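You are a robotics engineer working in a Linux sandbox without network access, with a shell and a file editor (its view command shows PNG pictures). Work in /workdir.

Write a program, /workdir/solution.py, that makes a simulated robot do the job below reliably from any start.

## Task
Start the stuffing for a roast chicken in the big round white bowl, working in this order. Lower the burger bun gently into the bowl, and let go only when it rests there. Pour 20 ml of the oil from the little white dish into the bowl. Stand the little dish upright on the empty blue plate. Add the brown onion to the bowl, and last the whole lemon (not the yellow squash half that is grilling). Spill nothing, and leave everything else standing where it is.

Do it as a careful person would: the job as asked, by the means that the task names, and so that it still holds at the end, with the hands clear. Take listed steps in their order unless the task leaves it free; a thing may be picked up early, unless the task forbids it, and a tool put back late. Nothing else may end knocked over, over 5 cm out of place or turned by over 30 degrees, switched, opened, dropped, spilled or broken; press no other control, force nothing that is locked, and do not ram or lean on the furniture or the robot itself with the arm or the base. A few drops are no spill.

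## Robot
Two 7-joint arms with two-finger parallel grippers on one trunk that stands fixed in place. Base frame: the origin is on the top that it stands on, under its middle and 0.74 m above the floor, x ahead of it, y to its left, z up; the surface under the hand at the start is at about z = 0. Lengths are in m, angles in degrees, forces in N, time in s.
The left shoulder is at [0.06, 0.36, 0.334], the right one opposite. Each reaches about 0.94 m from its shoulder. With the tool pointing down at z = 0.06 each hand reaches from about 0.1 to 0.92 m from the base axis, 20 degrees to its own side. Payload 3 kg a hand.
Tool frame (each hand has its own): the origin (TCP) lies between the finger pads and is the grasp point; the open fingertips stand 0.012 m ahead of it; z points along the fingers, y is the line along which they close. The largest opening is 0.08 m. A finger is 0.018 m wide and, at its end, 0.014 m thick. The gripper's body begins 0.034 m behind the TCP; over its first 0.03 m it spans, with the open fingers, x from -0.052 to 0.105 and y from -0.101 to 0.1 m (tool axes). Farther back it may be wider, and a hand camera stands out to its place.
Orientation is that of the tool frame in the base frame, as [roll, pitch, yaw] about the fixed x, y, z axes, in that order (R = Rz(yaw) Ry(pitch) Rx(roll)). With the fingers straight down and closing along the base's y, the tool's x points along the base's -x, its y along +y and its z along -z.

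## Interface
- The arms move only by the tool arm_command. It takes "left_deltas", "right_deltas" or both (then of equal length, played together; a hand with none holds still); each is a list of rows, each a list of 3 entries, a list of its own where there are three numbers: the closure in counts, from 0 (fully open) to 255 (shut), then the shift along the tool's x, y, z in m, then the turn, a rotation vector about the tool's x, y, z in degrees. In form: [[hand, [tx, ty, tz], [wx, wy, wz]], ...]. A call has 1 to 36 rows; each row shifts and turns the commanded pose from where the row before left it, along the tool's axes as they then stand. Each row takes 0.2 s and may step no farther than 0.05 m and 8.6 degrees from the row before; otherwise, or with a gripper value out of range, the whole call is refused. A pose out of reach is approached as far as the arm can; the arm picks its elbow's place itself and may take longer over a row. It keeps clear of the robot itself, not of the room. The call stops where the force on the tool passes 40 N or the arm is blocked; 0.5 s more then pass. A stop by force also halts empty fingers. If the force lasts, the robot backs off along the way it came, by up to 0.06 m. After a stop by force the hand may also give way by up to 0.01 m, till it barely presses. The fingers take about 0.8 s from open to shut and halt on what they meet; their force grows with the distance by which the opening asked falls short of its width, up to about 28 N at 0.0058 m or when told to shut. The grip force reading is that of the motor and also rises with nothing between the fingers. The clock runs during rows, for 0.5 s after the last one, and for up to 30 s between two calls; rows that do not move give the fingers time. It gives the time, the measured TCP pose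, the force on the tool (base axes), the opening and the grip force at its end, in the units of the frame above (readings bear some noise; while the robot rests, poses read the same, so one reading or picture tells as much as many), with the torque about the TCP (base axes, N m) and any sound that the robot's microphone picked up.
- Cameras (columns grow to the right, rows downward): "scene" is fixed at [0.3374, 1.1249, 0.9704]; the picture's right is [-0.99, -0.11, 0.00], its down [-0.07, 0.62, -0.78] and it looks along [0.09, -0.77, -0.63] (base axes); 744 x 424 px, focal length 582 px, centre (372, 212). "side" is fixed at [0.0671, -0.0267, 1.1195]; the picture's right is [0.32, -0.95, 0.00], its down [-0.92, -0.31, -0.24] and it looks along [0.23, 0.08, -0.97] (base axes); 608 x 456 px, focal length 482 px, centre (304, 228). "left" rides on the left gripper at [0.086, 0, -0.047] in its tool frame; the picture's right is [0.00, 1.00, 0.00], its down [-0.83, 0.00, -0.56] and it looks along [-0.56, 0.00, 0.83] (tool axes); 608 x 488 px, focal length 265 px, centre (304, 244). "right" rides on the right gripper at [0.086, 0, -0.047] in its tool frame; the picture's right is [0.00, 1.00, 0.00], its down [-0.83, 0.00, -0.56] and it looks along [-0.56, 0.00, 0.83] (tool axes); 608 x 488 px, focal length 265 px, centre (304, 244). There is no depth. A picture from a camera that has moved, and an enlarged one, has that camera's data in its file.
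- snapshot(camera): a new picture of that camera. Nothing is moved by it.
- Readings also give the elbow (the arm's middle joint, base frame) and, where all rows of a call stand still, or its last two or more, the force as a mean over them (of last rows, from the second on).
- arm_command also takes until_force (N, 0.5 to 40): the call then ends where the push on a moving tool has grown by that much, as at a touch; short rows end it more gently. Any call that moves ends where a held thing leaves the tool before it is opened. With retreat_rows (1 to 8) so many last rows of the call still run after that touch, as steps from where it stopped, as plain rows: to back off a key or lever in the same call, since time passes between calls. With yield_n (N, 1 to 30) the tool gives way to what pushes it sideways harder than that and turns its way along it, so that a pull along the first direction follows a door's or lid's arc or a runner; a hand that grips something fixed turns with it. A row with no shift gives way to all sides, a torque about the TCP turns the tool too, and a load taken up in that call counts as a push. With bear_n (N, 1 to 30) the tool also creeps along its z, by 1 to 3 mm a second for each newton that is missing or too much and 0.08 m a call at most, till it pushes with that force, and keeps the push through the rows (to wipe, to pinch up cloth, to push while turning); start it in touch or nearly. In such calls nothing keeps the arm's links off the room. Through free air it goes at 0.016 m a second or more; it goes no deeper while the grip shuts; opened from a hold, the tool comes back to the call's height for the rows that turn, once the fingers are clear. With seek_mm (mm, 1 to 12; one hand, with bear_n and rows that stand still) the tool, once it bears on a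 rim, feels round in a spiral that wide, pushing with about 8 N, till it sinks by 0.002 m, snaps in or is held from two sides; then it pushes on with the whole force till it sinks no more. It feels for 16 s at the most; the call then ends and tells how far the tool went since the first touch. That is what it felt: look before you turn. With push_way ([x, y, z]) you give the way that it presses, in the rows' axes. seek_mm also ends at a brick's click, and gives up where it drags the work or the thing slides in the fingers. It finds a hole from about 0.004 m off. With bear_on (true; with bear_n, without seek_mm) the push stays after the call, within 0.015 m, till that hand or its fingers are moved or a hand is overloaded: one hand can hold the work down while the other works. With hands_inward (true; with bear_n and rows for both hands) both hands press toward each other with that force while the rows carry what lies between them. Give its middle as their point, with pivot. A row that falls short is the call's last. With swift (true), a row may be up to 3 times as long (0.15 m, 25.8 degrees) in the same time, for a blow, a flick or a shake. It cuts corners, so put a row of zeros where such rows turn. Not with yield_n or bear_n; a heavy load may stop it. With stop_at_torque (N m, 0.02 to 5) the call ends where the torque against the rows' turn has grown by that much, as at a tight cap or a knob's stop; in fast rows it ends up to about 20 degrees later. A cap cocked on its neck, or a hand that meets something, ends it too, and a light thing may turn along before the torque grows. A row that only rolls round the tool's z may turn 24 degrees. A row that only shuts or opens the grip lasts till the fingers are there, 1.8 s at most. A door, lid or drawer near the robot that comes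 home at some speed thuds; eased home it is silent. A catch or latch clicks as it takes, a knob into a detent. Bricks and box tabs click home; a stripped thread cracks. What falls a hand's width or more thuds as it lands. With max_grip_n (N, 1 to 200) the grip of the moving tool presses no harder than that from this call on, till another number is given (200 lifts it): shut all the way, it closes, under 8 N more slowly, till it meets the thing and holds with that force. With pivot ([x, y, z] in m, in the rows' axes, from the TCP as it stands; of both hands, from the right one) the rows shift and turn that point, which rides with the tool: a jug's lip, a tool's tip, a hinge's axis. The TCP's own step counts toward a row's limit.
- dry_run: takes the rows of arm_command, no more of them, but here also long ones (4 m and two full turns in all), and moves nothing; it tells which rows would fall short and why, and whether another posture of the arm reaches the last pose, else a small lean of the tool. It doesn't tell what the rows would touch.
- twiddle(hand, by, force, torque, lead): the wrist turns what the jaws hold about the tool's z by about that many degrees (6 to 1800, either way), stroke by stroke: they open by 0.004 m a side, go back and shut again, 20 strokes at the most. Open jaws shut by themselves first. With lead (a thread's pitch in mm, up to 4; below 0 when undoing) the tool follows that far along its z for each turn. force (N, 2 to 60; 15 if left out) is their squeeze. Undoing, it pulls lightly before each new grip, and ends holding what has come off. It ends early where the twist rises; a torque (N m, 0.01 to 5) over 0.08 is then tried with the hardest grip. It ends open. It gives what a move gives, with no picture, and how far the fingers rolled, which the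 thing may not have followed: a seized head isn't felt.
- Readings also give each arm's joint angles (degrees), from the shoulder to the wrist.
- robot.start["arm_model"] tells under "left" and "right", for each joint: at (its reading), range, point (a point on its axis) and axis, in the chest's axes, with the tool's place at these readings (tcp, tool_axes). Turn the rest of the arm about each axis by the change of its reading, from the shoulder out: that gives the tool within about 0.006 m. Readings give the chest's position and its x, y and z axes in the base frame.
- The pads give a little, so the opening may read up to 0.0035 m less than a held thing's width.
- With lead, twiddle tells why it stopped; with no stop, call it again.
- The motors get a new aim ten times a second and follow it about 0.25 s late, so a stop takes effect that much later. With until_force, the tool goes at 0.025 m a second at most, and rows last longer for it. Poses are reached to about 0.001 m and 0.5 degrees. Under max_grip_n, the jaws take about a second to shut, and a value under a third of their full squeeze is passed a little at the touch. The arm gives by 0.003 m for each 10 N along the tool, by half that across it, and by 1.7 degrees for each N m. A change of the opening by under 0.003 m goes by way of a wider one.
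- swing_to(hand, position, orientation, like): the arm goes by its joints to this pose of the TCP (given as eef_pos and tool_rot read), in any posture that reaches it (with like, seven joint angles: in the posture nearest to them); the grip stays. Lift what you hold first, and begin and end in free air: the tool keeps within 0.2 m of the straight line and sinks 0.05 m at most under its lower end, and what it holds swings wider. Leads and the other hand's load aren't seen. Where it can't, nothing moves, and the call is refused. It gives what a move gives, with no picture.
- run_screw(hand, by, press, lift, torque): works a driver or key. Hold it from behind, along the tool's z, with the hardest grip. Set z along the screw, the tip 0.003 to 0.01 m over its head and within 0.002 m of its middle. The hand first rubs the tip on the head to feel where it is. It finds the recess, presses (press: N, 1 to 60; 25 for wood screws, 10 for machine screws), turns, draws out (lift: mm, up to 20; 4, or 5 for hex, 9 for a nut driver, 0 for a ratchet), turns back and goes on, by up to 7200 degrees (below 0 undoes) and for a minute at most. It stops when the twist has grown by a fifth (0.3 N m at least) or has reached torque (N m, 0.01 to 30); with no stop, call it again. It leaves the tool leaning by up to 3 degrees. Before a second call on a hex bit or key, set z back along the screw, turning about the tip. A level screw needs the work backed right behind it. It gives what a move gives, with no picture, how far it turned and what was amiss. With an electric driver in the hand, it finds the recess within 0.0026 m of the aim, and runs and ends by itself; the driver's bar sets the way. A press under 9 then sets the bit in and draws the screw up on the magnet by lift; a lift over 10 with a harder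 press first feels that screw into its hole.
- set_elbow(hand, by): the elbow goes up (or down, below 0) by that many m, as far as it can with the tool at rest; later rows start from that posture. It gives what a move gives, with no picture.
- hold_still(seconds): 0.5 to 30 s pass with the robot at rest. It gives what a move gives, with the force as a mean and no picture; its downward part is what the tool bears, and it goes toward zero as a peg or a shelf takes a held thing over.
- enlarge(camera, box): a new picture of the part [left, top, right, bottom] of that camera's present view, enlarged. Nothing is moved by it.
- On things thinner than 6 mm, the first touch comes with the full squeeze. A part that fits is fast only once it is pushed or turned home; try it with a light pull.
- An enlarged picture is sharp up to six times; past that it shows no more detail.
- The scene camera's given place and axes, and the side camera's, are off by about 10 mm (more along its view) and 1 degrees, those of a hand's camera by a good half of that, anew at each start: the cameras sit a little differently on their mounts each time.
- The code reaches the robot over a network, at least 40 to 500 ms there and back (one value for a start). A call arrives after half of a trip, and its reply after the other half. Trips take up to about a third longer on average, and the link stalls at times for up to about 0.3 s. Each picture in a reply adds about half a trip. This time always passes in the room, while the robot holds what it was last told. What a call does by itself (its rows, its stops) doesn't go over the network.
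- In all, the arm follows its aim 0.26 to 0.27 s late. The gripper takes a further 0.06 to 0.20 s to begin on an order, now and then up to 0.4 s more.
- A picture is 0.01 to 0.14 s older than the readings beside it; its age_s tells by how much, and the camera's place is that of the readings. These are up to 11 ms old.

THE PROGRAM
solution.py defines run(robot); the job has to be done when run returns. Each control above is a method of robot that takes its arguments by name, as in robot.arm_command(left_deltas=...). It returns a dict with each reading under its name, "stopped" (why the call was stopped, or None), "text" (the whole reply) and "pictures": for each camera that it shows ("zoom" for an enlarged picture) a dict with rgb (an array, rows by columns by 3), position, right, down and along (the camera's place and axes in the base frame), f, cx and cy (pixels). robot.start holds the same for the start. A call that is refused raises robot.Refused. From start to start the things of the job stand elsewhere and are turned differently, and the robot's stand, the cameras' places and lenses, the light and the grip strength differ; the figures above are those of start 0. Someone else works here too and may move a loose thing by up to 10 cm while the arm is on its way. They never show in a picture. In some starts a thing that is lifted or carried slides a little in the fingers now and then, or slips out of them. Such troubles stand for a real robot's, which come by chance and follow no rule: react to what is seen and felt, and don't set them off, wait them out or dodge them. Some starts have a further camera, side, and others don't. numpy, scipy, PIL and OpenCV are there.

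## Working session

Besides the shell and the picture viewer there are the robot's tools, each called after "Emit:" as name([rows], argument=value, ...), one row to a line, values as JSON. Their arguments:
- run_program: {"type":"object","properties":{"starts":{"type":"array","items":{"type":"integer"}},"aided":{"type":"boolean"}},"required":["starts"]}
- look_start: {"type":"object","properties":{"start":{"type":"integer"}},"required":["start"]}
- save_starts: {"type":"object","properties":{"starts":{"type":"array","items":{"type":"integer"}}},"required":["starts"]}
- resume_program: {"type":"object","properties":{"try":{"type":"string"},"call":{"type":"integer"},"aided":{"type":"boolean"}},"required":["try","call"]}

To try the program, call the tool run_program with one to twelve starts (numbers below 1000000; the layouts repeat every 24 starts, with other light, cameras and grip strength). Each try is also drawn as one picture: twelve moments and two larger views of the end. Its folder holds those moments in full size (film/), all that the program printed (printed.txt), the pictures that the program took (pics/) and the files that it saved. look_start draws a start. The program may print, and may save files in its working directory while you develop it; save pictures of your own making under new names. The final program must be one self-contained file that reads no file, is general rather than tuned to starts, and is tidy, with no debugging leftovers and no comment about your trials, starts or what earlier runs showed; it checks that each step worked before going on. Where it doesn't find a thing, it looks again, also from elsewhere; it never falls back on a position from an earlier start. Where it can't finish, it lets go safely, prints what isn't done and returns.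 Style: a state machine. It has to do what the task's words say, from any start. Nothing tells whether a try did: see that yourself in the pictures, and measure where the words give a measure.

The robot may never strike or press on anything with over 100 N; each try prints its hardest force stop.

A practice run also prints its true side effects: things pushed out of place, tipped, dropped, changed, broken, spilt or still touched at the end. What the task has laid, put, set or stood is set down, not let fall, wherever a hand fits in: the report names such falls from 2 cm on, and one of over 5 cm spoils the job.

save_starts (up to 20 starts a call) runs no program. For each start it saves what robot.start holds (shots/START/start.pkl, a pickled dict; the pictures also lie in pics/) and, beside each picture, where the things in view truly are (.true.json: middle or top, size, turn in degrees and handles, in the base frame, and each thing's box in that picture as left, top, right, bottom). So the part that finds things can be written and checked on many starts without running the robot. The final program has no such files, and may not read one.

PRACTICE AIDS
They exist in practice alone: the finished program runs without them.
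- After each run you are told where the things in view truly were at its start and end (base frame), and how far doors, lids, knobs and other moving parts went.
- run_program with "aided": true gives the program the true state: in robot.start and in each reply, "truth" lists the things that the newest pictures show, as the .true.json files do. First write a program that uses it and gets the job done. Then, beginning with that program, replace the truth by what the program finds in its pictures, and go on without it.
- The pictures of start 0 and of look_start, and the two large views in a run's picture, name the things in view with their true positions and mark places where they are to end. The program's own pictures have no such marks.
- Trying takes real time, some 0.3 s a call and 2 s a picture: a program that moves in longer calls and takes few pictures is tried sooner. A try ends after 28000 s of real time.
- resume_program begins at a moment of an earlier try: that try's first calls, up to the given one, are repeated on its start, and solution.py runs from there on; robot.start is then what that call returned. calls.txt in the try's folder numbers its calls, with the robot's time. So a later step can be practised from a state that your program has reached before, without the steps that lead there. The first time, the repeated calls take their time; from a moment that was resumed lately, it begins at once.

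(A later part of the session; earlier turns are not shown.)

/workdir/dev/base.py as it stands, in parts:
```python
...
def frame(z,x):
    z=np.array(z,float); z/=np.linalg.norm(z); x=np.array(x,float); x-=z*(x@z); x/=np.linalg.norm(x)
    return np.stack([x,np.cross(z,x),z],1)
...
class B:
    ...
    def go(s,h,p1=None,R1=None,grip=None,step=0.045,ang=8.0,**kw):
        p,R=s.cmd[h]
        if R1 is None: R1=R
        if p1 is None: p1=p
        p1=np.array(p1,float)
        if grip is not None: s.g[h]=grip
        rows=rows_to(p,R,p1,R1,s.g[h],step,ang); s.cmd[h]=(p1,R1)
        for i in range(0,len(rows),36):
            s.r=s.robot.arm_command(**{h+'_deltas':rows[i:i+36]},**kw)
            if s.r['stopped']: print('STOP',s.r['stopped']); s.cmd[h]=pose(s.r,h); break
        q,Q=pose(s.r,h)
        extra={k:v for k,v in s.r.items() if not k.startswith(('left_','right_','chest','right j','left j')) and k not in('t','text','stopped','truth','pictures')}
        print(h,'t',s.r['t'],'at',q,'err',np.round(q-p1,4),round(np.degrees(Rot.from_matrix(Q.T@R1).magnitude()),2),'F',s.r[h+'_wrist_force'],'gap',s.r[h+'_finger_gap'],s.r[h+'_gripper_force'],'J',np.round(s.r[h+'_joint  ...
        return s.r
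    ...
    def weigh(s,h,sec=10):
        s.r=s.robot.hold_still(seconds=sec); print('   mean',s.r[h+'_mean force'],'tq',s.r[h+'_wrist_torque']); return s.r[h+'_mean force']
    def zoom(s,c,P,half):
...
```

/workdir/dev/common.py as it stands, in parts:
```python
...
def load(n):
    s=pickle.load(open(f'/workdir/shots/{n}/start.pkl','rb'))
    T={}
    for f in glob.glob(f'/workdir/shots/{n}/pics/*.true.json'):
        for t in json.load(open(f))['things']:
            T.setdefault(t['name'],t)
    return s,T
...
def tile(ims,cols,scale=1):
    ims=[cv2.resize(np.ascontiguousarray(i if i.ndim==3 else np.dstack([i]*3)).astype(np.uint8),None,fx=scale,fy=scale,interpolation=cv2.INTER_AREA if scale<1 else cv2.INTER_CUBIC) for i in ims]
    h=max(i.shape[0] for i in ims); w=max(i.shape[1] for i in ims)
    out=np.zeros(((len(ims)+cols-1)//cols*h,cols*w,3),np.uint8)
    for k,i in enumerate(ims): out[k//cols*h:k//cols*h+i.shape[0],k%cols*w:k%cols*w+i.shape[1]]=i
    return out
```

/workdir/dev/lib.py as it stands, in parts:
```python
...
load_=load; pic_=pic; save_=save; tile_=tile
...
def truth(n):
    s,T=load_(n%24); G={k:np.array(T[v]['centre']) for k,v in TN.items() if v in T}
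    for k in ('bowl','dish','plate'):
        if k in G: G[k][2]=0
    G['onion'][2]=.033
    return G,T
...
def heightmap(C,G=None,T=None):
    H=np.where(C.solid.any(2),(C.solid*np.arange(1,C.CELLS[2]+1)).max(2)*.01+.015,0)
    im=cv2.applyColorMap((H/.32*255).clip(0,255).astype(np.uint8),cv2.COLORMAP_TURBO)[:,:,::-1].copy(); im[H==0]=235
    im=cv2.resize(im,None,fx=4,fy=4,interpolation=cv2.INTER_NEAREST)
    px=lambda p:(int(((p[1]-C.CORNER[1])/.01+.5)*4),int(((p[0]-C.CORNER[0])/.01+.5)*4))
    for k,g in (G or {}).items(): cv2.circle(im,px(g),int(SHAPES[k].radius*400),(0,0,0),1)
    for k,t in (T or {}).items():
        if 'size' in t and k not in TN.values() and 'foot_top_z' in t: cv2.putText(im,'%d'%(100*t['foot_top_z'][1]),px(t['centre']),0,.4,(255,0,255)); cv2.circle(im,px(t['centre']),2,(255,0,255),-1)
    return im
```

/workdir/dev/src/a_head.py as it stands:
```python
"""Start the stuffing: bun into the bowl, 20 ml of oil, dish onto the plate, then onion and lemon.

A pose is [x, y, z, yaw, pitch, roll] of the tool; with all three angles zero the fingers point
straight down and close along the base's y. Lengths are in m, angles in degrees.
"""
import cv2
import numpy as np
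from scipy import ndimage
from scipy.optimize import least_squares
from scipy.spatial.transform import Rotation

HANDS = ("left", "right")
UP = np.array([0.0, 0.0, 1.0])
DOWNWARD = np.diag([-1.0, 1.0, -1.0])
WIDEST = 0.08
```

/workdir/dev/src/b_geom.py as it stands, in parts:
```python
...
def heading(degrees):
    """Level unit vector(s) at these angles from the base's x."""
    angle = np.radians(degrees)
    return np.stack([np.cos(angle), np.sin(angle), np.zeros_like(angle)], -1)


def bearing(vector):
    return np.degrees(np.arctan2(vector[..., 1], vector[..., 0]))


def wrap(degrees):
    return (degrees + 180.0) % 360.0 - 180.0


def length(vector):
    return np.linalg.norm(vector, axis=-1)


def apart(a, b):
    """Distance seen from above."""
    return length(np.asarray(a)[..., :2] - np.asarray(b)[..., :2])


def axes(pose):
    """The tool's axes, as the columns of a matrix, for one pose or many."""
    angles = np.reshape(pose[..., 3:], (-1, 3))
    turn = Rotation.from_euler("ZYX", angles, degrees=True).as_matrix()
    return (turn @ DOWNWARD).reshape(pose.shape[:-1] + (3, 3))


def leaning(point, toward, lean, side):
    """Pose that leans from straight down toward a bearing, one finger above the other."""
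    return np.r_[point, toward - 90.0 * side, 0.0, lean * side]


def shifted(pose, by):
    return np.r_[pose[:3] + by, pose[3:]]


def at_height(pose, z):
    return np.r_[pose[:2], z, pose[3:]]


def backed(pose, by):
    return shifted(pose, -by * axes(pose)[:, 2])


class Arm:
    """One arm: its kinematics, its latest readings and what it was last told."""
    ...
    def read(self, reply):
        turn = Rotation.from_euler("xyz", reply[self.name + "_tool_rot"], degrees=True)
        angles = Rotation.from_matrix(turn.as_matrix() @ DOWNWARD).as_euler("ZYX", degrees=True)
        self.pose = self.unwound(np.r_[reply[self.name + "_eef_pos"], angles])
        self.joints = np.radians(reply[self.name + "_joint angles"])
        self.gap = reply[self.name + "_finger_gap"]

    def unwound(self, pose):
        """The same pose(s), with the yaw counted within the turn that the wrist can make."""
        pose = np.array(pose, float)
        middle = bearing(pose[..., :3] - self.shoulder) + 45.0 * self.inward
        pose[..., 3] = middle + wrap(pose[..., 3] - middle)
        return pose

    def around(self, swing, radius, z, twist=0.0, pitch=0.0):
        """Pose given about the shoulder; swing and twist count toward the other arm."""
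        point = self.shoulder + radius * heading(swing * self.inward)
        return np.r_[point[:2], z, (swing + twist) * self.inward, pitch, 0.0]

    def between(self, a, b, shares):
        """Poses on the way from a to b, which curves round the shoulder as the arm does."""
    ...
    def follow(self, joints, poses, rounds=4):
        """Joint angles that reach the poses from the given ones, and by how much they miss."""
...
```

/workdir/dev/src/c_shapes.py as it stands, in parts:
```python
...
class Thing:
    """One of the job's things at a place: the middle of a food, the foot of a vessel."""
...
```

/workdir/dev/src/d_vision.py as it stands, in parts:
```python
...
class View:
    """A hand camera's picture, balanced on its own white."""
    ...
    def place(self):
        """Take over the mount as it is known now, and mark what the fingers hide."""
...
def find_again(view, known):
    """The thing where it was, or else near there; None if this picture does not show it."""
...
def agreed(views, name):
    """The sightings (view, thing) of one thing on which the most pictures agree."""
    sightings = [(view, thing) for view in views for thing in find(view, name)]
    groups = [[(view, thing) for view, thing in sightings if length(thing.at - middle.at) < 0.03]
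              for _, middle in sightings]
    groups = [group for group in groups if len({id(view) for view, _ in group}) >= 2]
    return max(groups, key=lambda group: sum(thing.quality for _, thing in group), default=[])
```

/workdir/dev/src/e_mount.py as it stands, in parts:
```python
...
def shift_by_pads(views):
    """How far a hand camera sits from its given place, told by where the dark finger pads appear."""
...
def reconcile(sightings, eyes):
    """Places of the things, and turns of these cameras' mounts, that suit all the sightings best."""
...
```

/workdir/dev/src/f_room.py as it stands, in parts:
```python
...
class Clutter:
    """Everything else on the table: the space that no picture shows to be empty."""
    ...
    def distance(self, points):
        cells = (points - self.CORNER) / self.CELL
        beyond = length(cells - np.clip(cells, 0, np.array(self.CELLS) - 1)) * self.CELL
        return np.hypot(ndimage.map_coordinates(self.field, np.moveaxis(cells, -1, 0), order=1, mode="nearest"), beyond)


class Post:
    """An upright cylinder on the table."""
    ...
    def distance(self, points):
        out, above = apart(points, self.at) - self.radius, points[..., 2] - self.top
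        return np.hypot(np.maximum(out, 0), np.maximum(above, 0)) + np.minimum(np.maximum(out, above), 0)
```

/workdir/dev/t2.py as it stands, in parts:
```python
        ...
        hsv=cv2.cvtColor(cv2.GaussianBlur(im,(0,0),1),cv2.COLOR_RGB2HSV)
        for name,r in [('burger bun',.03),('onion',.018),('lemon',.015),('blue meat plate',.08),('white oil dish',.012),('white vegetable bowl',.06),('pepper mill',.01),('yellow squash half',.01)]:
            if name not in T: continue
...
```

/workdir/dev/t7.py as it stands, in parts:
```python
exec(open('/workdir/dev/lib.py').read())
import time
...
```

```bash
cd /workdir
cat > dev/src/g_plan.py <<'E'


# ---------------------------------------------------------------- planning

Grip = namedtuple("Grip", "opening force thinnest thickest standoff")
GRIPS = {"bun": Grip(0.068, 3, 0.012, 0.06, 0.05), "dish": Grip(0.024, 200, 0.001, 0.009, 0.035),
         "onion": Grip(0.08, 15, 0.055, 0.078, 0.055), "lemon": Grip(0.08, 15, 0.042, 0.075, 0.05)}
AROUND = np.arange(0.0, 360.0, 10.0)
PITCHES = (0.0, -20.0, 20.0)
RIM_LEAN = 16.0                 # the slope of the dish's wall
POUR_TILT = 31.3                # tilted so, the dish keeps all but 20 ml
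LAY_STEPS = ((60, 0.05, 0.22), (55, 0.055, 0.135), (50, 0.055, 0.09), (40, 0.056, 0.079), (30, 0.058, 0.071))


def hand_balls(gap):
    """Fingers, body, camera and wrist as balls (x, y, z, radius) in the tool frame."""
    fingers = [(x, side * (gap / 2 + size), z, size) for side in (-1, 1) for x in (-0.003, 0.003)
               for z, size in ((0.005, 0.007), (-0.005, 0.007), (-0.015, 0.01), (-0.026, 0.013))]
    palm = [(x, y, -0.05, 0.016) for x in (-0.008, 0.008) for y in np.linspace(-0.086, 0.086, 9)]
    body = [(0.0, y, -0.075, 0.032) for y in np.linspace(-0.072, 0.072, 5)]
    rest = [(-0.036, 0.0, -0.062, 0.018), (0.084, 0.0, -0.056, 0.028), (0.05, 0.0, -0.08, 0.025),
            (0.0, 0.0, -0.125, 0.045), (0.0, 0.0, -0.17, 0.05), (0.0, 0.0, -0.22, 0.06)]
    return np.array(fingers + palm + body + rest)


class Held:
    """A thing in a hand, placed in the tool frame."""

    def __init__(self, thing, pose):
        self.name, self.shape, self.side = thing.name, thing.shape, np.sign(pose[5])
        self.offset, self.axis = (thing.at - pose[:3]) @ axes(pose), thing.axis @ axes(pose)

    def thing(self, pose):
        return Thing(self.name, pose[:3] + axes(pose) @ self.offset, axes(pose) @ self.axis)

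    def pose_with(self, point, at, angles):
        """The tool pose with these angles that brings a point of the tool frame to a place."""
        pose = np.r_[at, angles]
        return shifted(pose, -axes(pose) @ point)

    def balls(self):
        """Points on its surface, as balls of no size."""
        spokes = Rotation.align_vectors([self.axis], [UP])[0].apply(heading(AROUND[::3]))
        points = np.concatenate([self.offset + z * self.axis + r * spokes for r, z in self.shape.outline])
        return np.c_[points, np.zeros(len(points))]


def clearances(obstacles, poses, balls):
    """The least room between the balls and each obstacle, for each pose."""
    points = poses[..., None, :3] + balls[:, :3] @ axes(poses).swapaxes(-1, -2)
    return np.stack([(each.distance(points) - balls[:, 3]).min(-1) for each in obstacles], -1)


def effort(arm, routes, balls, obstacles):
    """How awkward each route is for an arm: close to things, to its joints' ends or to its reach."""
    routes = arm.unwound_routes(routes)
    joints, worst = np.tile(arm.joints, (len(routes), 1)), np.zeros(len(routes))
    for poses in arm.between(arm.aim, routes[:, 0], np.linspace(0, 1, 9)[1:]).swapaxes(0, 1):
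        joints = arm.follow(joints, poses)[0]
    for poses in routes.swapaxes(0, 1):
        joints, miss, points = arm.follow(joints, poses, 6)
        forearm = points[:, 3:4] + np.linspace(0, 1, 4)[:, None] * (points[:, 4:5] - points[:, 3:4])
        room = np.minimum(clearances(obstacles, poses, balls),
                          np.stack([each.distance(forearm).min(1) - 0.07 for each in obstacles], -1))
        spare = np.minimum(joints - arm.low, arm.high - joints)
        stretch = length(points[:, 4] - arm.shoulder)
        worst = np.maximum(worst, np.exp(-room / 0.01).sum(1) + np.exp(-spare / 0.12).sum(1)
                           + np.exp((stretch - 0.71) / 0.015) + miss / 0.004)
    return worst + np.abs(routes[:, 0, 3] - arm.aim[3]) / 2000


def way_over(arm, goal, balls, obstacles):
    """Up, across and down to the goal, as low as is clear of everything."""
    for z in np.arange(max(arm.aim[2], goal[2]), 0.6, 0.02):
        way = [at_height(arm.aim, z), at_height(goal, z), goal]
        if z > 0.46 or clearances(obstacles, arm.between(way[0], way[1], np.linspace(0, 1, 40)), balls).min() > 0.05:
            return way
    return [goal]


def grip_routes(thing):
    """Ways in to take hold of a thing, and what speaks against each."""
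    dislike = 0.0
    if thing.name == "bun":
        grips = [leaning(thing.at + 0.003 * UP - 0.041 * heading(toward), toward, 78.0, side)
                 for toward in AROUND for side in (-1, 1)]
    elif thing.name == "dish":
        grips = [backed(leaning(thing.at + 0.02 * UP - 0.0385 * heading(toward), toward, RIM_LEAN, side), 0.012)
                 for toward in AROUND for side in (-1, 1)]
    else:
        middle = np.r_[thing.at[:2], max(thing.at[2], thing.shape.seat - 0.003)]
        skews = np.array([skew for skew in wrap(AROUND) if abs(wrap(2 * skew)) <= 80 or not thing.shape.lying])
        grips = [backed(np.r_[middle, bearing(thing.axis) + skew, pitch, 0.0], 0.002 if thing.shape.lying else 0.011)
                 for skew in skews for pitch in PITCHES]
        dislike = np.add.outer(thing.shape.lying * (wrap(2 * skews) / 70) ** 2, np.abs(PITCHES) / 100).ravel()
    return np.array([[backed(grip, 0.11), backed(grip, GRIPS[thing.name].standoff), grip] for grip in grips]), dislike


def lay_routes(held, bowl):
    """Ways down into the bowl with the bun: the hand rights itself as it sinks, to clear the rim."""
    return np.array([[leaning(bowl.at - out * heading(toward) + z * UP, toward, lean, held.side)
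                      for lean, out, z in LAY_STEPS] for toward in AROUND]), 0.0


def pour_routes(held, bowl, bun):
    """Ways to bring the dish's lip over the free part of the bowl and to tilt the dish about it."""
    routes, dislike = [], []
    free = heading(bearing(bowl.at - bun.at))
    for toward in AROUND:
        level = leaning(np.zeros(3), toward, RIM_LEAN, held.side)
        lip = held.offset + (0.03 * UP + held.shape.radius * heading(toward)) @ axes(level)
        spot = bowl.at + 0.042 * free - 0.008 * heading(toward)
        routes.append([held.pose_with(lip, spot + z * UP, [level[3], 0.0, held.side * (RIM_LEAN - tilt)])
                       for z, tilt in ((0.19, 0.0), (0.11, 0.0), (0.105, 17.0), (0.1, POUR_TILT))])
        dislike.append((apart(spot - held.shape.radius * heading(toward), bowl.at) / 0.1) ** 2)
    return np.array(routes), np.array(dislike)


def stand_routes(held, plate):
    """Ways down onto the middle of the plate with the dish."""
    return np.array([[held.pose_with(held.offset, plate.at + z * UP, [yaw, 0.0, held.side * RIM_LEAN])
                      for z in (0.12, 0.04, 0.009)] for yaw in AROUND]), 0.0


def add_routes(held, bowl, contents):
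    """Ways down into the bowl with a round food, ending where it or the open hand would touch."""
    spots = [bowl.at + out * heading(angle) + 0.16 * UP for out in (0.02, 0.04, 0.052, 0.064) for angle in AROUND[::2]]
    poses = np.array([held.pose_with(held.offset, spot, [yaw, pitch, 0.0])
                      for spot in spots for yaw in AROUND[::2] for pitch in PITCHES])
    balls = np.r_[held.balls()[::2], hand_balls(WIDEST)]
    for _ in range(7):
        poses[:, 2] -= clearances([bowl] + contents, poses, balls).min(1)
    dislike = (poses[:, 2] + (axes(poses) @ held.offset)[:, 2]) / 0.02 + np.abs(poses[:, 4]) / 150
    best = np.argsort(dislike)[:400]
    return (np.array([[at_height(pose, 0.2), shifted(pose, 0.035 * UP), pose] for pose in poses[best]]),
            dislike[best] - dislike.min())
E
python3 - <<'E'
import re
p='/workdir/dev/src/a_head.py'; s=open(p).read()
s=s.replace('import cv2\n','from collections import namedtuple\n\nimport cv2\n'); open(p,'w').write(s)
p='/workdir/dev/src/b_geom.py'; s=open(p).read()
s=s.replace('''    def around(self,''','''    def unwound_routes(self, routes):
        """The same routes, each with all its yaws moved by the whole turns that unwind its last pose."""
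        routes = np.array(routes, float)
        routes[..., 3] += (self.unwound(routes) - routes)[..., -1:, 3]
        return routes

    def around(self,''')
open(p,'w').write(s)
E
cat > dev/src/h_job.py <<'E'


# ---------------------------------------------------------------- the job

SURVEY = {"left": [(15, 0.58, 0.46, 0, 20), (45, 0.55, 0.46, 0, 25), (30, 0.38, 0.46, 0, 30),
                   (-5, 0.38, 0.46, 0, 30), (0, 0.62, 0.48, 165, 0), (28, 0.66, 0.46, 150, 0)],
          "right": [(12, 0.36, 0.46, 0, 30), (-25, 0.42, 0.46, 0, 30), (0, 0.58, 0.46, 0, 20),
                    (35, 0.58, 0.46, 0, 22), (20, 0.64, 0.46, 140, 0), (-14, 0.6, 0.5, 165, 0)]}
ASIDE = {"left": (-20, 0.47, 0.5), "right": (-35, 0.47, 0.5)}
STEPS = {"bun": "the bun is not in the bowl", "oil": "the oil is not poured", "dish": "the dish is not on the plate",
         "onion": "the onion is not in the bowl", "lemon": "the lemon is not in the bowl"}
BRISK, STEADY, SLOW, CREEP = (0.047, 8.0), (0.025, 5.0), (0.008, 2.0), (0.0012, 0.8)      # m and degrees a row
MOST_SETBACKS = 12


class Setback(Exception):
    """A step did not go as planned."""


class Job:
    """The state machine: each state is a method that returns the next one."""

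    def __init__(self, robot):
        self.robot = robot
        self.arms = [Arm(robot.start, name) for name in HANDS]
        self.eyes = {arm: Eye(robot.start["pictures"][arm.name], arm.pose) for arm in self.arms}
        self.fixtures = [Post(arm.shoulder, 0.085, 0.4) for arm in self.arms] + [Post(np.zeros(3), 0.05, 1.2)]
        self.room = {"table": Post(np.zeros(3), 9.0, 0.0)}
        self.todo = list(STEPS)
        self.arm, self.held, self.setbacks = None, None, 0

    def run(self):
        state = self.survey
        while state:
            try:
                state = state()
            except (Setback, self.robot.Refused) as trouble:
                print(f"{state.__name__}: {trouble}")
                self.setbacks += 1
                state = self.recover if self.setbacks <= MOST_SETBACKS else None
        print("Not done: " + "; ".join(STEPS[step] for step in self.todo) if self.todo else "The job is done.")

    # ---- moving

    def note(self, reply):
        for arm in self.arms:
            arm.read(reply)
        return reply

    def play(self, ways, pace=BRISK, eased=False, **options):
        """Lead arms through their poses together; tells why the robot stopped early, if it did."""
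        rows = {arm: arm.rows(arm.aim, way, arm.opening, *pace, eased) for arm, way in ways.items()}
        count = max(len(each) for each in rows.values())
        for each in rows.values():
            each += [[each[-1][0], [0.0] * 3, [0.0] * 3]] * (count - len(each))
        for first in range(0, count, 36):
            deltas = {arm.name + "_deltas": each[first:first + 36] for arm, each in rows.items()}
            stopped = self.note(self.robot.arm_command(**deltas, **options))["stopped"]
            if stopped:
                break
        for arm, way in ways.items():
            short = length(arm.pose[:3] - way[-1][:3]) > 0.01 or np.abs(axes(arm.pose) - axes(way[-1])).max() > 0.06
            stopped = stopped or ("the arm fell short" if short else None)
            arm.aim = arm.pose if stopped else way[-1]
        return stopped

    def move(self, way, pace=BRISK, eased=False, **options):
        stopped = self.play({self.arm: way}, pace, eased, **options)
        if stopped:
            raise Setback(stopped)
        self.check_hold()

    def feel(self, way, force, pace=CREEP):
        """Go slowly until something is touched; tells whether that happened."""
        stopped = self.play({self.arm: way}, pace, until_force=force)
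        self.check_hold()
        return bool(stopped)

    def rest(self, seconds=0.5):
        reply = self.note(self.robot.hold_still(seconds=seconds))
        for arm in self.arms:
            arm.aim = arm.pose
        return reply

    def holding(self):
        return self.held is not None and GRIPS[self.held.name].thinnest < self.arm.gap < GRIPS[self.held.name].thickest

    def check_hold(self):
        if self.held and not self.holding():
            raise Setback(f"the {self.held.name} is not between the fingers")

    def obstacles(self, *without):
        return [each for name, each in self.room.items() if name not in without]

    def balls(self, arm):
        held = [self.held.balls()] if self.held and arm is self.arm else []
        return np.concatenate([hand_balls(arm.gap if held else WIDEST)] + held)

    def travel(self, goal):
        way = way_over(self.arm, goal, self.balls(self.arm), self.obstacles())
        if self.held:
            for pose in way:
                if np.abs(pose - self.arm.aim).max() > 0.002:
                    self.move([pose], STEADY, eased=True)
        else:
            self.move(way)

    def stand_aside(self, arms):
        """Take these hands out of the way, with their cameras on the bowl."""
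        ways = {}
        for arm in arms:
            goal = arm.around(*ASIDE[arm.name], pitch=-12.0)
            goal[3] = bearing(self.room["bowl"].at - goal[:3])
            if length(goal[:3] - arm.aim[:3]) > 0.02:
                ways[arm] = [at_height(arm.aim, goal[2]), goal]
        stopped = self.play(ways) if ways else None
        if stopped:
            raise Setback(stopped)

    # ---- looking

    def view(self, arm):
        return View(self.robot.snapshot(camera=arm.name)["pictures"][arm.name], self.eyes[arm], arm.gap)

    def look(self, name):
        """Find a thing again, with the working hand's camera or else the other; tells how it has moved."""
        self.rest()
        known = self.room[name]
        for arm in sorted(self.arms, key=lambda arm: arm is not self.arm):
            thing = find_again(self.view(arm), known)
            if thing:
                moved = thing.at - known.at
                if arm is not self.arm and length(moved) < 0.012:
                    return np.zeros(3)
                for rider in self.riders(name):
                    self.room[rider].at[:2] += moved[:2]
                self.room[name] = thing
                return moved
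        raise Setback(f"the {name} is not in sight")

    def riders(self, name):
        """What goes along when this thing is moved."""
        if name == "bowl":
            return [food for food in FOODS if food not in self.todo]
        return ["can"] if name == "bun" and self.room["bun"].at[2] > 0.1 else []

    # ---- planning

    def onward(self, held):
        """The stations that a held thing still has to go to: target, what is met there, and the routes."""
        bowl = self.room["bowl"]
        if held.name == "bun":
            yield ("bowl",), lay_routes(held, bowl)
        elif held.name == "dish":
            if "oil" in self.todo:
                yield ("bowl", "bun"), pour_routes(held, bowl, self.room["bun"])
            yield ("plate", "table"), stand_routes(held, self.room["plate"])
        else:
            inside = self.riders("bowl")
            yield ("bowl", *inside), add_routes(held, bowl, [self.room[food] for food in inside])

    def grip_costs(self, name):
        """For each arm, the routes to a thing and their costs, with what follows counted in."""
        thing = self.room[name]
        routes, dislike = grip_routes(thing)
        balls, sides = hand_balls(GRIPS[name].opening), np.sign(routes[:, -1, 5])
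        around = self.obstacles(name, *self.riders(name)) + self.fixtures
        costs = {arm: effort(arm, routes, balls, around) + dislike for arm in self.arms}
        for side in np.unique(sides):
            for met, (further, against) in self.onward(Held(thing, routes[sides == side][0, -1])):
                for arm, cost in costs.items():
                    cost[sides == side] += np.min(effort(arm, further, balls, self.obstacles(name, *met)) + against)
        return routes, costs

    def reachable(self, routes, cost):
        """The cheapest route that the robot itself says it can follow."""
        arm = self.arm
        for k in np.argsort(cost)[:12]:
            route = arm.unwound_routes(routes[k])
            way = way_over(arm, route[0], self.balls(arm), self.obstacles()) + list(route[1:])
            rows = arm.rows(arm.aim, way, arm.opening, 0.12, 24.0)[:36]
            if cost[k] < 6 and "every row is in reach" in self.robot.dry_run(**{arm.name + "_deltas": rows})["text"]:
                return route
        raise Setback("no way there is clear and in reach")

    def approach(self, name, route):
        """Go to the route's first two poses and look from each; gives the rest, or None if the thing has moved."""
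        self.travel(route[0])
        for k in (1, 2):
            moved = self.look(name)
            if length(moved) > 0.015:
                self.move([route[0]], STEADY, eased=True)
                return None
            route[:, :3] += moved
            if k == 1:
                self.move([route[1]], STEADY, eased=True)
        return route[1:]

    def deliver(self):
        """Bring the held thing close to its next station; gives the route's last poses, or None to plan anew."""
        met, (routes, dislike) = next(self.onward(self.held))
        cost = effort(self.arm, routes, self.balls(self.arm), self.obstacles(*met) + self.fixtures) + dislike
        return self.approach(met[0], self.reachable(routes, cost))

    # ---- states

    def survey(self):
        """Look over the table with both hands, and find the things and the clutter."""
        views = {arm: [] for arm in self.arms}
        for arm in self.arms:
            arm.opening = WIDEST
        self.play({arm: [at_height(arm.aim, 0.44)] for arm in self.arms})
        for k in range(len(SURVEY["left"])):
            self.play({arm: [arm.around(*SURVEY[arm.name][k])] for arm in self.arms})
            for arm in self.arms:
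                views[arm].append(self.view(arm))
        for arm in self.arms:
            self.eyes[arm].shift = shift_by_pads(views[arm])
        views = sum(views.values(), [])
        for view in views:
            view.place()
        sightings = {name: seen for name in SHAPES if (seen := agreed(views, name))}
        missing = [name for name in SHAPES if name not in sightings and (name in self.todo or name not in self.room)]
        if missing:
            raise Setback("not found: " + ", ".join(missing))
        self.room.update(reconcile(sightings, list(self.eyes.values())))
        for view in views:
            view.place()
        self.room["clutter"] = Clutter(views, [self.room[name] for name in SHAPES])
        if self.room["bun"].at[2] > 0.1:
            self.room["can"] = Post(self.room["bun"].at.copy(), 0.033, self.room["bun"].at[2] - SHAPES["bun"].seat)
        self.stand_aside(self.arms)
        return self.next_step

    def next_step(self):
        if not self.todo:
            return self.finish
        if not self.held:
            return self.pick
        return {"bun": self.lay_bun, "oil": self.pour, "dish": self.stand_dish}.get(self.todo[0], self.add)

    def pick(self):
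        name = "dish" if self.todo[0] == "oil" else self.todo[0]
        grip = GRIPS[name]
        routes, costs = self.grip_costs(name)
        self.arm = arm = min(costs, key=lambda arm: costs[arm].min())
        self.stand_aside([other for other in self.arms if other is not arm])
        arm.opening = grip.opening
        route = self.approach(name, self.reachable(routes, costs[arm]))
        if route is None:
            return self.pick
        self.feel(route, 4.0, SLOW)
        if length(arm.pose[:3] - route[-1, :3]) > 0.005:
            raise Setback(f"something was touched on the way to the {name}")
        arm.opening = 0.0
        self.play({arm: [arm.aim]}, max_grip_n=grip.force)
        self.rest(1.0)
        self.held = Held(self.room.pop(name), arm.pose)
        self.check_hold()
        self.move([shifted(arm.aim, 0.08 * UP)], SLOW, eased=True)
        return self.next_step

    def let_go(self, opening):
        self.room[self.held.name], self.held = self.held.thing(self.arm.pose), None
        self.arm.opening = opening

    def lay_bun(self):
        route = self.deliver()
        if route is None:
            return self.lay_bun
        arm = self.arm
        self.feel(route[1:], 2.0)
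        self.rest(2.0)
        lower = axes(arm.aim)[:, 1] * -np.sign(axes(arm.aim)[2, 1])
        gap = arm.gap
        self.let_go(gap)
        for opening in np.arange(gap + 0.007, 0.05, 0.007):
            arm.opening = opening
            self.move([shifted(arm.aim, -0.0035 * lower)])
        self.move([backed(arm.aim, 0.04)], (0.002, 1.0))
        self.move([backed(arm.aim, 0.13)], STEADY)
        self.room["bun"] = Thing("bun", np.r_[arm.aim[:2] * 0 + self.room["bowl"].at[:2], 0.036])
        self.todo.remove("bun")
        self.inspect("bun")
        return self.next_step

    def inspect(self, name):
        """See that a thing has come to rest in the bowl."""
        self.look(name)

    def pour(self):
        route = self.deliver()
        if route is None:
            return self.pour
        self.move(route[:2], SLOW)
        self.move(route[2:], (0.002, 1.0))
        self.todo.remove("oil")
        self.rest(13.0)
        self.move(route[1::-1], (0.008, 3.0))
        self.rest(2.0)
        return self.next_step

    def stand_dish(self):
        route = self.deliver()
        if route is None:
            return self.stand_dish
        self.move([shifted(route[-1], 0.006 * UP)], SLOW, eased=True)
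        if not self.feel([shifted(route[-1], -0.01 * UP)], 2.0):
            raise Setback("the dish did not meet the plate")
        self.let_go(GRIPS["dish"].opening)
        self.move([self.arm.aim])
        self.move([backed(self.arm.aim, 0.04)], SLOW)
        self.move([backed(self.arm.aim, 0.08)], STEADY)
        self.todo.remove("dish")
        return self.next_step

    def add(self):
        route = self.deliver()
        if route is None:
            return self.add
        name = self.held.name
        if not self.feel([shifted(route[-1], 0.012 * UP)], 2.0, SLOW):
            self.feel([shifted(route[-1], -0.03 * UP)], 2.0)
        self.let_go(min(WIDEST, self.arm.gap + 0.012))
        self.move([self.arm.aim])
        self.move([backed(self.arm.aim, 0.04)], SLOW)
        self.move([shifted(self.arm.aim, 0.09 * UP)], STEADY)
        self.todo.remove(name)
        self.inspect(name)
        return self.next_step

    def finish(self):
        self.stand_aside(self.arms)

    def recover(self):
        return None


def run(robot):
    Job(robot).run()
E
cat > dev/dbg.py <<'E'


# ================= practice-only logging layer
import time as _time
_TN={'burger bun':'bun','onion':'onion','lemon':'lemon','white vegetable bowl':'bowl','white oil dish':'dish','blue meat plate':'plate'}
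def _f(v,k=1000): return '('+','.join('%d'%round(x*k) for x in v)+')'
class _Spy:
    def __init__(s,robot): s.r=robot; s.start=robot.start; s.Refused=robot.Refused; s.T={}; s.t=0; s.n=0; s.raw={}; s.see(robot.start,True)
    def see(s,r,quiet=False):
        for t in r.get('truth',[]):
            k=_TN.get(t['name'],t['name']); c=np.array(t['centre']); s.raw[k]=t
            if k in s.T and length(c-s.T[k])>0.0025 and not quiet: print(f'      TRUTH {k} {_f(s.T[k])}->{_f(c)}', 'tilt %s'%t['tilt'] if t.get('tilt') else '')
            if k not in s.T or length(c-s.T[k])>0.0025: s.T[k]=c
    def __getattr__(s,name):
        def call(**kw):
            r=getattr(s.r,name)(**kw); s.n+=1; s.t=r.get('t',s.t); s.see(r)
            if name=='dry_run':
                if 'every row is in reach' not in r['text']: print('      dry:',r['text'][:260].replace('\n',' '))
            elif name in('arm_command','hold_still') and _JOB.arm is not None:
                h=_JOB.arm.name
                if VERBOSE or r.get('stopped') or r.get('sound'):
                    print(f"    #{s.n} {s.t:.0f}s {name[:4]} {h[0]} {_f(r[h+'_eef_pos'])} gap {r[h+'_finger_gap']*1000:.1f} F{r.get(h+'_mean force',r[h+'_wrist_force'])} J{_f(r[h+'_joint angles'],1)}",(r.get('stopped') or '')[:150],{k:v for k,v in r.items() if 'sound' in k} or '')
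            return r
        return call
def _wrap(name):
    f=getattr(Job,name)
    def g(self,*a,**k):
        print(f'== {name} #{_SPY.n} t={_SPY.t:.0f} todo={self.todo[:1]}'); return f(self,*a,**k)
    g.__name__=name; setattr(Job,name,g)
for _n in ('survey','pick','lay_bun','pour','stand_dish','add','finish','recover','give_up','check'):
    if hasattr(Job,_n): _wrap(_n)
_look=Job.look
def _look2(self,name,*a,**k):
    m=_look(self,name,*a,**k); th=self.room[name]; t=_SPY.raw.get(name); e=''
    if t:
        c=np.array(t['centre']); d=th.at-c
        if name in RIMS: d[2]=0
        if name=='onion': d[2]+=.006
        e='err'+_f(d)
    print(f'   look {name} #{_SPY.n} at{_f(th.at)} q{th.quality:.2f} {e}'); return m
Job.look=_look2
_reach=Job.reachable
def _reach2(self,routes,cost):
    r=_reach(self,routes,cost); k=np.argmin(np.abs(routes[:,-1,:3]-r[-1,:3]).sum(1)+np.abs(wrap(routes[:,-1,3:]-r[-1,3:])).sum(1))
    print(f'   plan {self.arm.name} best {cost.min():.2f} took {cost[k]:.2f} end {_f(r[-1,:3])} {_f(r[-1,3:],1)}'); return r
Job.reachable=_reach2
VERBOSE=False
def run(robot):
    global _SPY,_JOB
    _SPY=_Spy(robot); _JOB=Job(_SPY); _JOB.run(); print('calls',_SPY.n,'t',_SPY.t)
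E
cat > dev/build.sh <<'E'
#!/bin/bash
# build.sh [extra files...]
cd /workdir; cat dev/src/*.py "$@" > solution.py; python3 -m py_compile solution.py && wc -l solution.py; rm -rf __pycache__
E
chmod +x dev/build.sh
cat > dev/fake.py <<'E'
# kinematic stand-in, to shake out planning bugs offline
exec(open('/workdir/dev/lib.py').read()); exec(open('/workdir/dev/dbg.py').read())
import time,copy
class Fake:
    class Refused(Exception): pass
    def __init__(s,n):
        s.start,_=load_(n%24); s.A={h:Arm(s.start,h) for h in HANDS}; s.P={h:(a.pose[:3].copy(),axes(a.pose)) for h,a in s.A.items()}; s.J={h:a.joints.copy() for h,a in s.A.items()}; s.g={h:.08 for h in HANDS}; s.t=0
    def roll(s,h,rows):
        p,R=s.P[h]; j=s.J[h][None]; worst=0
        for c,d,w in rows:
            p=p+R@d; R=R@Rotation.from_rotvec(w,degrees=True).as_matrix()
            j,m,_=s.A[h].follow(j,np.r_[p,Rotation.from_matrix(R@DOWNWARD).as_euler('ZYX',degrees=True)][None],6); worst=max(worst,m[0])
        return p,R,j[0],worst
    def reply(s,st=None):
        r={'stopped':st,'t':s.t,'text':''}
        for h in HANDS: r.update({h+'_eef_pos':s.P[h][0],h+'_tool_rot':Rotation.from_matrix(s.P[h][1]).as_euler('xyz',degrees=True),h+'_joint angles':np.degrees(s.J[h]),h+'_finger_gap':s.g[h],h+'_wrist_force':[0,0,0],h+'_mean force':[0,0,0]})
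        return r
    def arm_command(s,until_force=None,max_grip_n=None,**kw):
        for k,rows in kw.items():
            h=k.split('_')[0]; assert len(rows)<=36 and all(length(np.array(r[1]))<=.05 and length(np.array(r[2]))<=8.6 for r in rows)
            p,R,j,w=s.roll(h,rows); s.P[h]=(p,R); s.J[h]=j
            if w>.004: print('   MISS',h,round(w,3),_f(np.degrees(j),1))
            s.g[h]=.08*(1-rows[-1][0]/255) if rows[-1][0]<255 else {'bun':.027,'oil':.003,'dish':.003,'onion':.07,'lemon':.056}[_JOB.todo[0]]
        s.t+=.2*len(rows)+.5
        return s.reply('touch' if until_force and _JOB.held and _JOB.held.name=='dish' else None)
    def hold_still(s,seconds): s.t+=seconds; return s.reply()
    def dry_run(s,**kw):
        (k,rows),=kw.items(); return {'text':'every row is in reach' if s.roll(k.split('_')[0],rows)[3]<.01 else 'short'}
def fsurvey(self):
    n=self.n; G,T=truth(n); c=np.array(T['lemon'].get('corners',[[1,0,0],[0,0,0],[0,0,0]]))
    for k in G: self.room[k]=Thing(k,G[k],heading(np.array(n*47.0)) if k=='lemon' else UP)
    W=[w for w in glob.glob('/workdir/dev/world_*.pkl') if int(w.split('_')[-1][:-4])%24==n%24]
    if W:
        th,C=pickle.load(open(sorted(W)[-1],'rb')); self.room['clutter']=C; self.room['lemon']=th['lemon']
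    else:
        for k,t in T.items():
            if k in('olive oil bottle','pepper mill','salt shaker','barbecue sauce bottle'): self.room[k]=Post(np.array(t['centre']),t['size'][0]/2+.008,t['foot_top_z'][1]+.01)
        self.room['grill']=Post(G['plate']+[0,.4,0],.24,.22)
    self.room['can']=Post(G['bun'].copy(),.033,.111)
    self.stand_aside(self.arms); return self.next_step
Job.survey=fsurvey
def flook(self,name): return np.zeros(3)
Job.look=flook
if __name__=='__main__':
  for n in map(int,sys.argv[1:]):
    print('######',n); t=time.time(); _SPY=_Spy(Fake(n)); _JOB=Job(_SPY); _JOB.n=n; _JOB.run(); print('sim t',round(_SPY.t),'real',round(time.time()-t))
E
python3 dev/fake.py 0 1 13 15
```

```text
###### 0
== pick #1 t=4 todo=['bun']
   plan left best 0.10 took 0.10 end (346,197,141) (-140,0,-78)
== lay_bun #8 t=17 todo=['bun']
   plan left best 2.92 took 2.92 end (629,-115,71) (-10,0,-30)
== pick #19 t=50 todo=['oil']
   plan right best 0.36 took 0.36 end (376,-177,32) (10,0,-16)
== pour #27 t=69 todo=['oil']
   plan right best 0.05 took 0.05 end (583,-158,145) (80,0,15)
== stand_dish #36 t=100 todo=['dish']
   plan right best 0.02 took 0.02 end (539,203,41) (100,0,-16)
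    #42 113s arm_ r (539,203,31) gap 3.0 F[0, 0, 0] J(30,58,26,84,-53,39,-17) touch 
== pick #45 t=117 todo=['onion']
   plan right best 0.20 took 0.20 end (243,367,44) (160,0,0)
== add #52 t=129 todo=['onion']
   plan right best 0.02 took 0.02 end (591,-118,84) (160,-20,0)
== pick #61 t=152 todo=['lemon']
   plan left best 0.23 took 0.23 end (235,-107,31) (0,0,0)
== add #69 t=171 todo=['lemon']
   plan left best 0.05 took 0.05 end (555,-172,78) (40,0,0)
== finish #78 t=191 todo=[]
   MISS left 0.022 (51,-34,-57,109,-16,89,-82)
The job is done.
sim t 197 real 11
###### 1
== pick #1 t=4 todo=['bun']
   plan left best 0.09 took 0.09 end (363,138,141) (-10,0,78)
== lay_bun #8 t=18 todo=['bun']
   plan left best 3.04 took 3.04 end (543,-177,71) (-30,0,30)
== pick #19 t=48 todo=['oil']
   MISS left 0.767 (-164,-99,141,6,102,173,22)
   plan right best 0.53 took 0.53 end (254,-157,32) (0,0,-16)
== pour #27 t=68 todo=['oil']
   plan right best 0.07 took 0.07 end (536,-113,145) (80,0,15)
== stand_dish #36 t=100 todo=['dish']
   plan right best 0.07 took 0.07 end (603,128,41) (140,0,-16)
    #42 113s arm_ r (603,128,31) gap 3.0 F[0, 0, 0] J(-93,-75,121,87,85,50,-139) touch 
== pick #45 t=117 todo=['onion']
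      dry: short
      dry: short
pick: no way there is clear and in reach
== recover #47 t=117 todo=['onion']
Not done: the onion is not in the bowl; the lemon is not in the bowl
sim t 117 real 5
###### 13
== pick #1 t=3 todo=['bun']
   plan left best 0.11 took 0.11 end (320,87,141) (0,0,78)
== lay_bun #8 t=18 todo=['bun']
   plan left best 2.90 took 2.90 end (577,-192,71) (-90,0,30)
== pick #19 t=49 todo=['oil']
   plan left best 2.54 took 2.54 end (200,-264,32) (-170,0,16)
== pour #26 t=61 todo=['oil']
   plan left best 2.18 took 2.18 end (617,-141,145) (-130,0,-15)
== stand_dish #36 t=96 todo=['dish']
   plan left best 0.06 took 0.06 end (548,83,41) (-50,0,16)
    #43 115s arm_ l (548,83,31) gap 3.0 F[0, 0, 0] J(20,34,10,122,-50,27,23) touch 
== pick #46 t=119 todo=['onion']
   plan right best 0.18 took 0.18 end (171,228,44) (100,0,0)
== add #54 t=139 todo=['onion']
   plan right best 0.02 took 0.02 end (587,-155,84) (100,-20,0)
== pick #64 t=164 todo=['lemon']
   plan left best 0.34 took 0.34 end (383,-220,31) (-53,0,0)
== add #72 t=184 todo=['lemon']
   plan left best 0.17 took 0.17 end (586,-209,78) (-40,-20,0)
== finish #81 t=203 todo=[]
The job is done.
sim t 209 real 11
###### 15
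== pick #1 t=4 todo=['bun']
   plan right best 0.12 took 0.12 end (401,202,141) (50,0,78)
== lay_bun #8 t=19 todo=['bun']
   plan right best 2.87 took 2.87 end (688,-164,71) (40,0,30)
== pick #19 t=50 todo=['oil']
   MISS right 0.037 (-22,-15,-16,109,8,88,-105)
   plan left best 0.59 took 0.59 end (271,-385,32) (-160,0,16)
== pour #27 t=71 todo=['oil']
   plan left best 0.27 took 0.27 end (619,-93,145) (-110,0,-15)
== stand_dish #37 t=106 todo=['dish']
   plan left best 0.03 took 0.03 end (591,196,41) (-70,0,16)
    #43 118s arm_ l (591,196,31) gap 3.0 F[0, 0, 0] J(34,33,-17,131,-16,5,-33) touch 
== pick #46 t=122 todo=['onion']
   plan right best 0.46 took 0.46 end (337,416,43) (70,-20,0)
== add #55 t=144 todo=['onion']
   plan right best 0.02 took 0.02 end (591,-142,85) (60,0,0)
== pick #65 t=169 todo=['lemon']
   plan left best 1.14 took 1.14 end (349,142,31) (-47,20,0)
== add #73 t=187 todo=['lemon']
   plan left best 0.02 took 0.02 end (619,-65,74) (-40,0,0)
== finish #82 t=207 todo=[]
The job is done.
sim t 212 real 11
```

```bash
cd /workdir && python3 - <<'E'
p='dev/src/g_plan.py'; s=open(p).read()
a=s.index('def way_over'); b=s.index('def grip_routes')
s=s[:a]+'''def way_over(arm, goal, balls, obstacles):
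    """Up, across and down to the goal, as low as is clear of everything."""
    shares = np.linspace(0, 1, 41)
    near_start, near_goal = clearances(obstacles, np.array([arm.aim, goal]), balls).min(1) - 0.005
    for z in np.arange(0.2, 0.47, 0.02):
        rise, fall = (at_height(pose, max(z, pose[2])) for pose in (arm.aim, goal))
        span = length(fall[:3] - rise[:3]) + 0.002 * length(fall[3:] - rise[3:])
        needed = np.minimum(near_start + 0.3 * span * shares, near_goal + 0.3 * span * (1 - shares))
        if np.all(clearances(obstacles, arm.between(rise, fall, shares), balls).min(1) > np.minimum(needed, 0.05)):
            break
    return [pose for pose, last in ((rise, arm.aim), (fall, rise), (goal, fall)) if np.abs(pose - last).max() > 0.001]


'''+s[b:]
open(p,'w').write(s)
p='dev/src/h_job.py'; s=open(p).read()
s=s.replace('''            for pose in way:
                if np.abs(pose - self.arm.aim).max() > 0.002:
                    self.move([pose], STEADY, eased=True)
        else:
            self.move(way)''','''            for pose in way:
                self.move([pose], STEADY, eased=True)
        elif way:
            self.move(way, eased=True)''')
s=s.replace('''ways[arm] = [at_height(arm.aim, goal[2]), goal]''','''ways[arm] = way_over(arm, goal, hand_balls(WIDEST), self.obstacles())''')
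s=s.replace('yield ("bowl",), lay_routes','yield ("bowl", "table"), lay_routes')
open(p,'w').write(s)
E
python3 dev/fake.py 0 1 13 15 | grep -v '^==' ; sed -i 's/^VERBOSE=False/VERBOSE=True/' dev/dbg.py; dev/build.sh dev/dbg.py
```

```text
###### 0
   plan left best 0.09 took 0.09 end (346,197,141) (-140,0,-78)
   plan left best 0.07 took 0.07 end (629,-115,71) (-10,0,-30)
   plan right best 0.36 took 0.36 end (376,-177,32) (10,0,-16)
   plan right best 0.05 took 0.05 end (583,-158,145) (80,0,15)
   plan right best 0.02 took 0.02 end (539,203,41) (100,0,-16)
    #44 115s arm_ r (539,203,31) gap 3.0 F[0, 0, 0] J(32,57,22,84,-49,37,-18) touch 
   plan right best 0.19 took 0.19 end (243,367,44) (160,0,0)
   plan right best 0.02 took 0.02 end (611,-110,84) (160,-20,0)
   plan left best 0.22 took 0.22 end (235,-107,31) (0,0,0)
   plan left best 0.03 took 0.03 end (559,-150,78) (20,0,0)
The job is done.
sim t 202 real 14
###### 1
   plan left best 0.07 took 0.07 end (370,137,141) (0,0,78)
   plan left best 0.04 took 0.04 end (522,-156,71) (-60,0,30)
   plan left best 0.31 took 0.31 end (213,-192,32) (-100,0,16)
   plan left best 0.02 took 0.02 end (535,-127,145) (-90,0,-15)
   plan left best 0.03 took 0.03 end (598,133,41) (-50,0,16)
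    #43 107s arm_ l (598,133,31) gap 3.0 F[0, 0, 0] J(21,35,1,120,-41,23,10) touch 
   plan right best 0.57 took 0.57 end (327,427,43) (60,-20,0)
   plan right best 0.02 took 0.02 end (583,-190,85) (60,0,0)
   plan right best 0.20 took 0.20 end (255,75,31) (96,0,0)
   plan right best 0.01 took 0.01 end (612,-94,78) (100,0,0)
The job is done.
sim t 200 real 17
###### 13
   plan left best 0.09 took 0.09 end (320,87,141) (0,0,78)
   plan left best 0.06 took 0.06 end (578,-182,71) (-100,0,30)
   plan left best 2.53 took 2.53 end (200,-264,32) (-170,0,16)
   plan left best 2.19 took 2.19 end (617,-141,145) (-130,0,-15)
   plan left best 0.06 took 0.06 end (548,83,41) (-50,0,16)
    #43 114s arm_ l (548,83,31) gap 3.0 F[0, 0, 0] J(19,34,10,122,-50,27,23) touch 
   plan right best 0.17 took 0.17 end (171,228,44) (100,0,0)
   plan right best 0.02 took 0.02 end (571,-192,88) (100,0,0)
   plan left best 0.26 took 0.26 end (383,-220,31) (-53,0,0)
   plan left best 0.08 took 0.08 end (603,-137,78) (20,0,0)
The job is done.
sim t 207 real 16
###### 15
   plan right best 0.10 took 0.10 end (401,202,141) (50,0,78)
   plan right best 0.05 took 0.05 end (622,-170,71) (-30,0,30)
   plan left best 0.59 took 0.59 end (271,-385,32) (-160,0,16)
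   plan left best 0.27 took 0.27 end (619,-93,145) (-110,0,-15)
   plan left best 0.03 took 0.03 end (591,196,41) (-70,0,16)
    #45 121s arm_ l (591,196,31) gap 3.0 F[0, 0, 0] J(31,33,-15,130,-24,6,-27) touch 
   plan right best 0.45 took 0.45 end (337,416,43) (70,-20,0)
   plan right best 0.02 took 0.02 end (591,-142,85) (60,0,0)
   plan left best 1.14 took 1.14 end (349,142,31) (-47,20,0)
   plan left best 0.02 took 0.02 end (619,-65,74) (-40,0,0)
The job is done.
sim t 213 real 14
1098 solution.py
```

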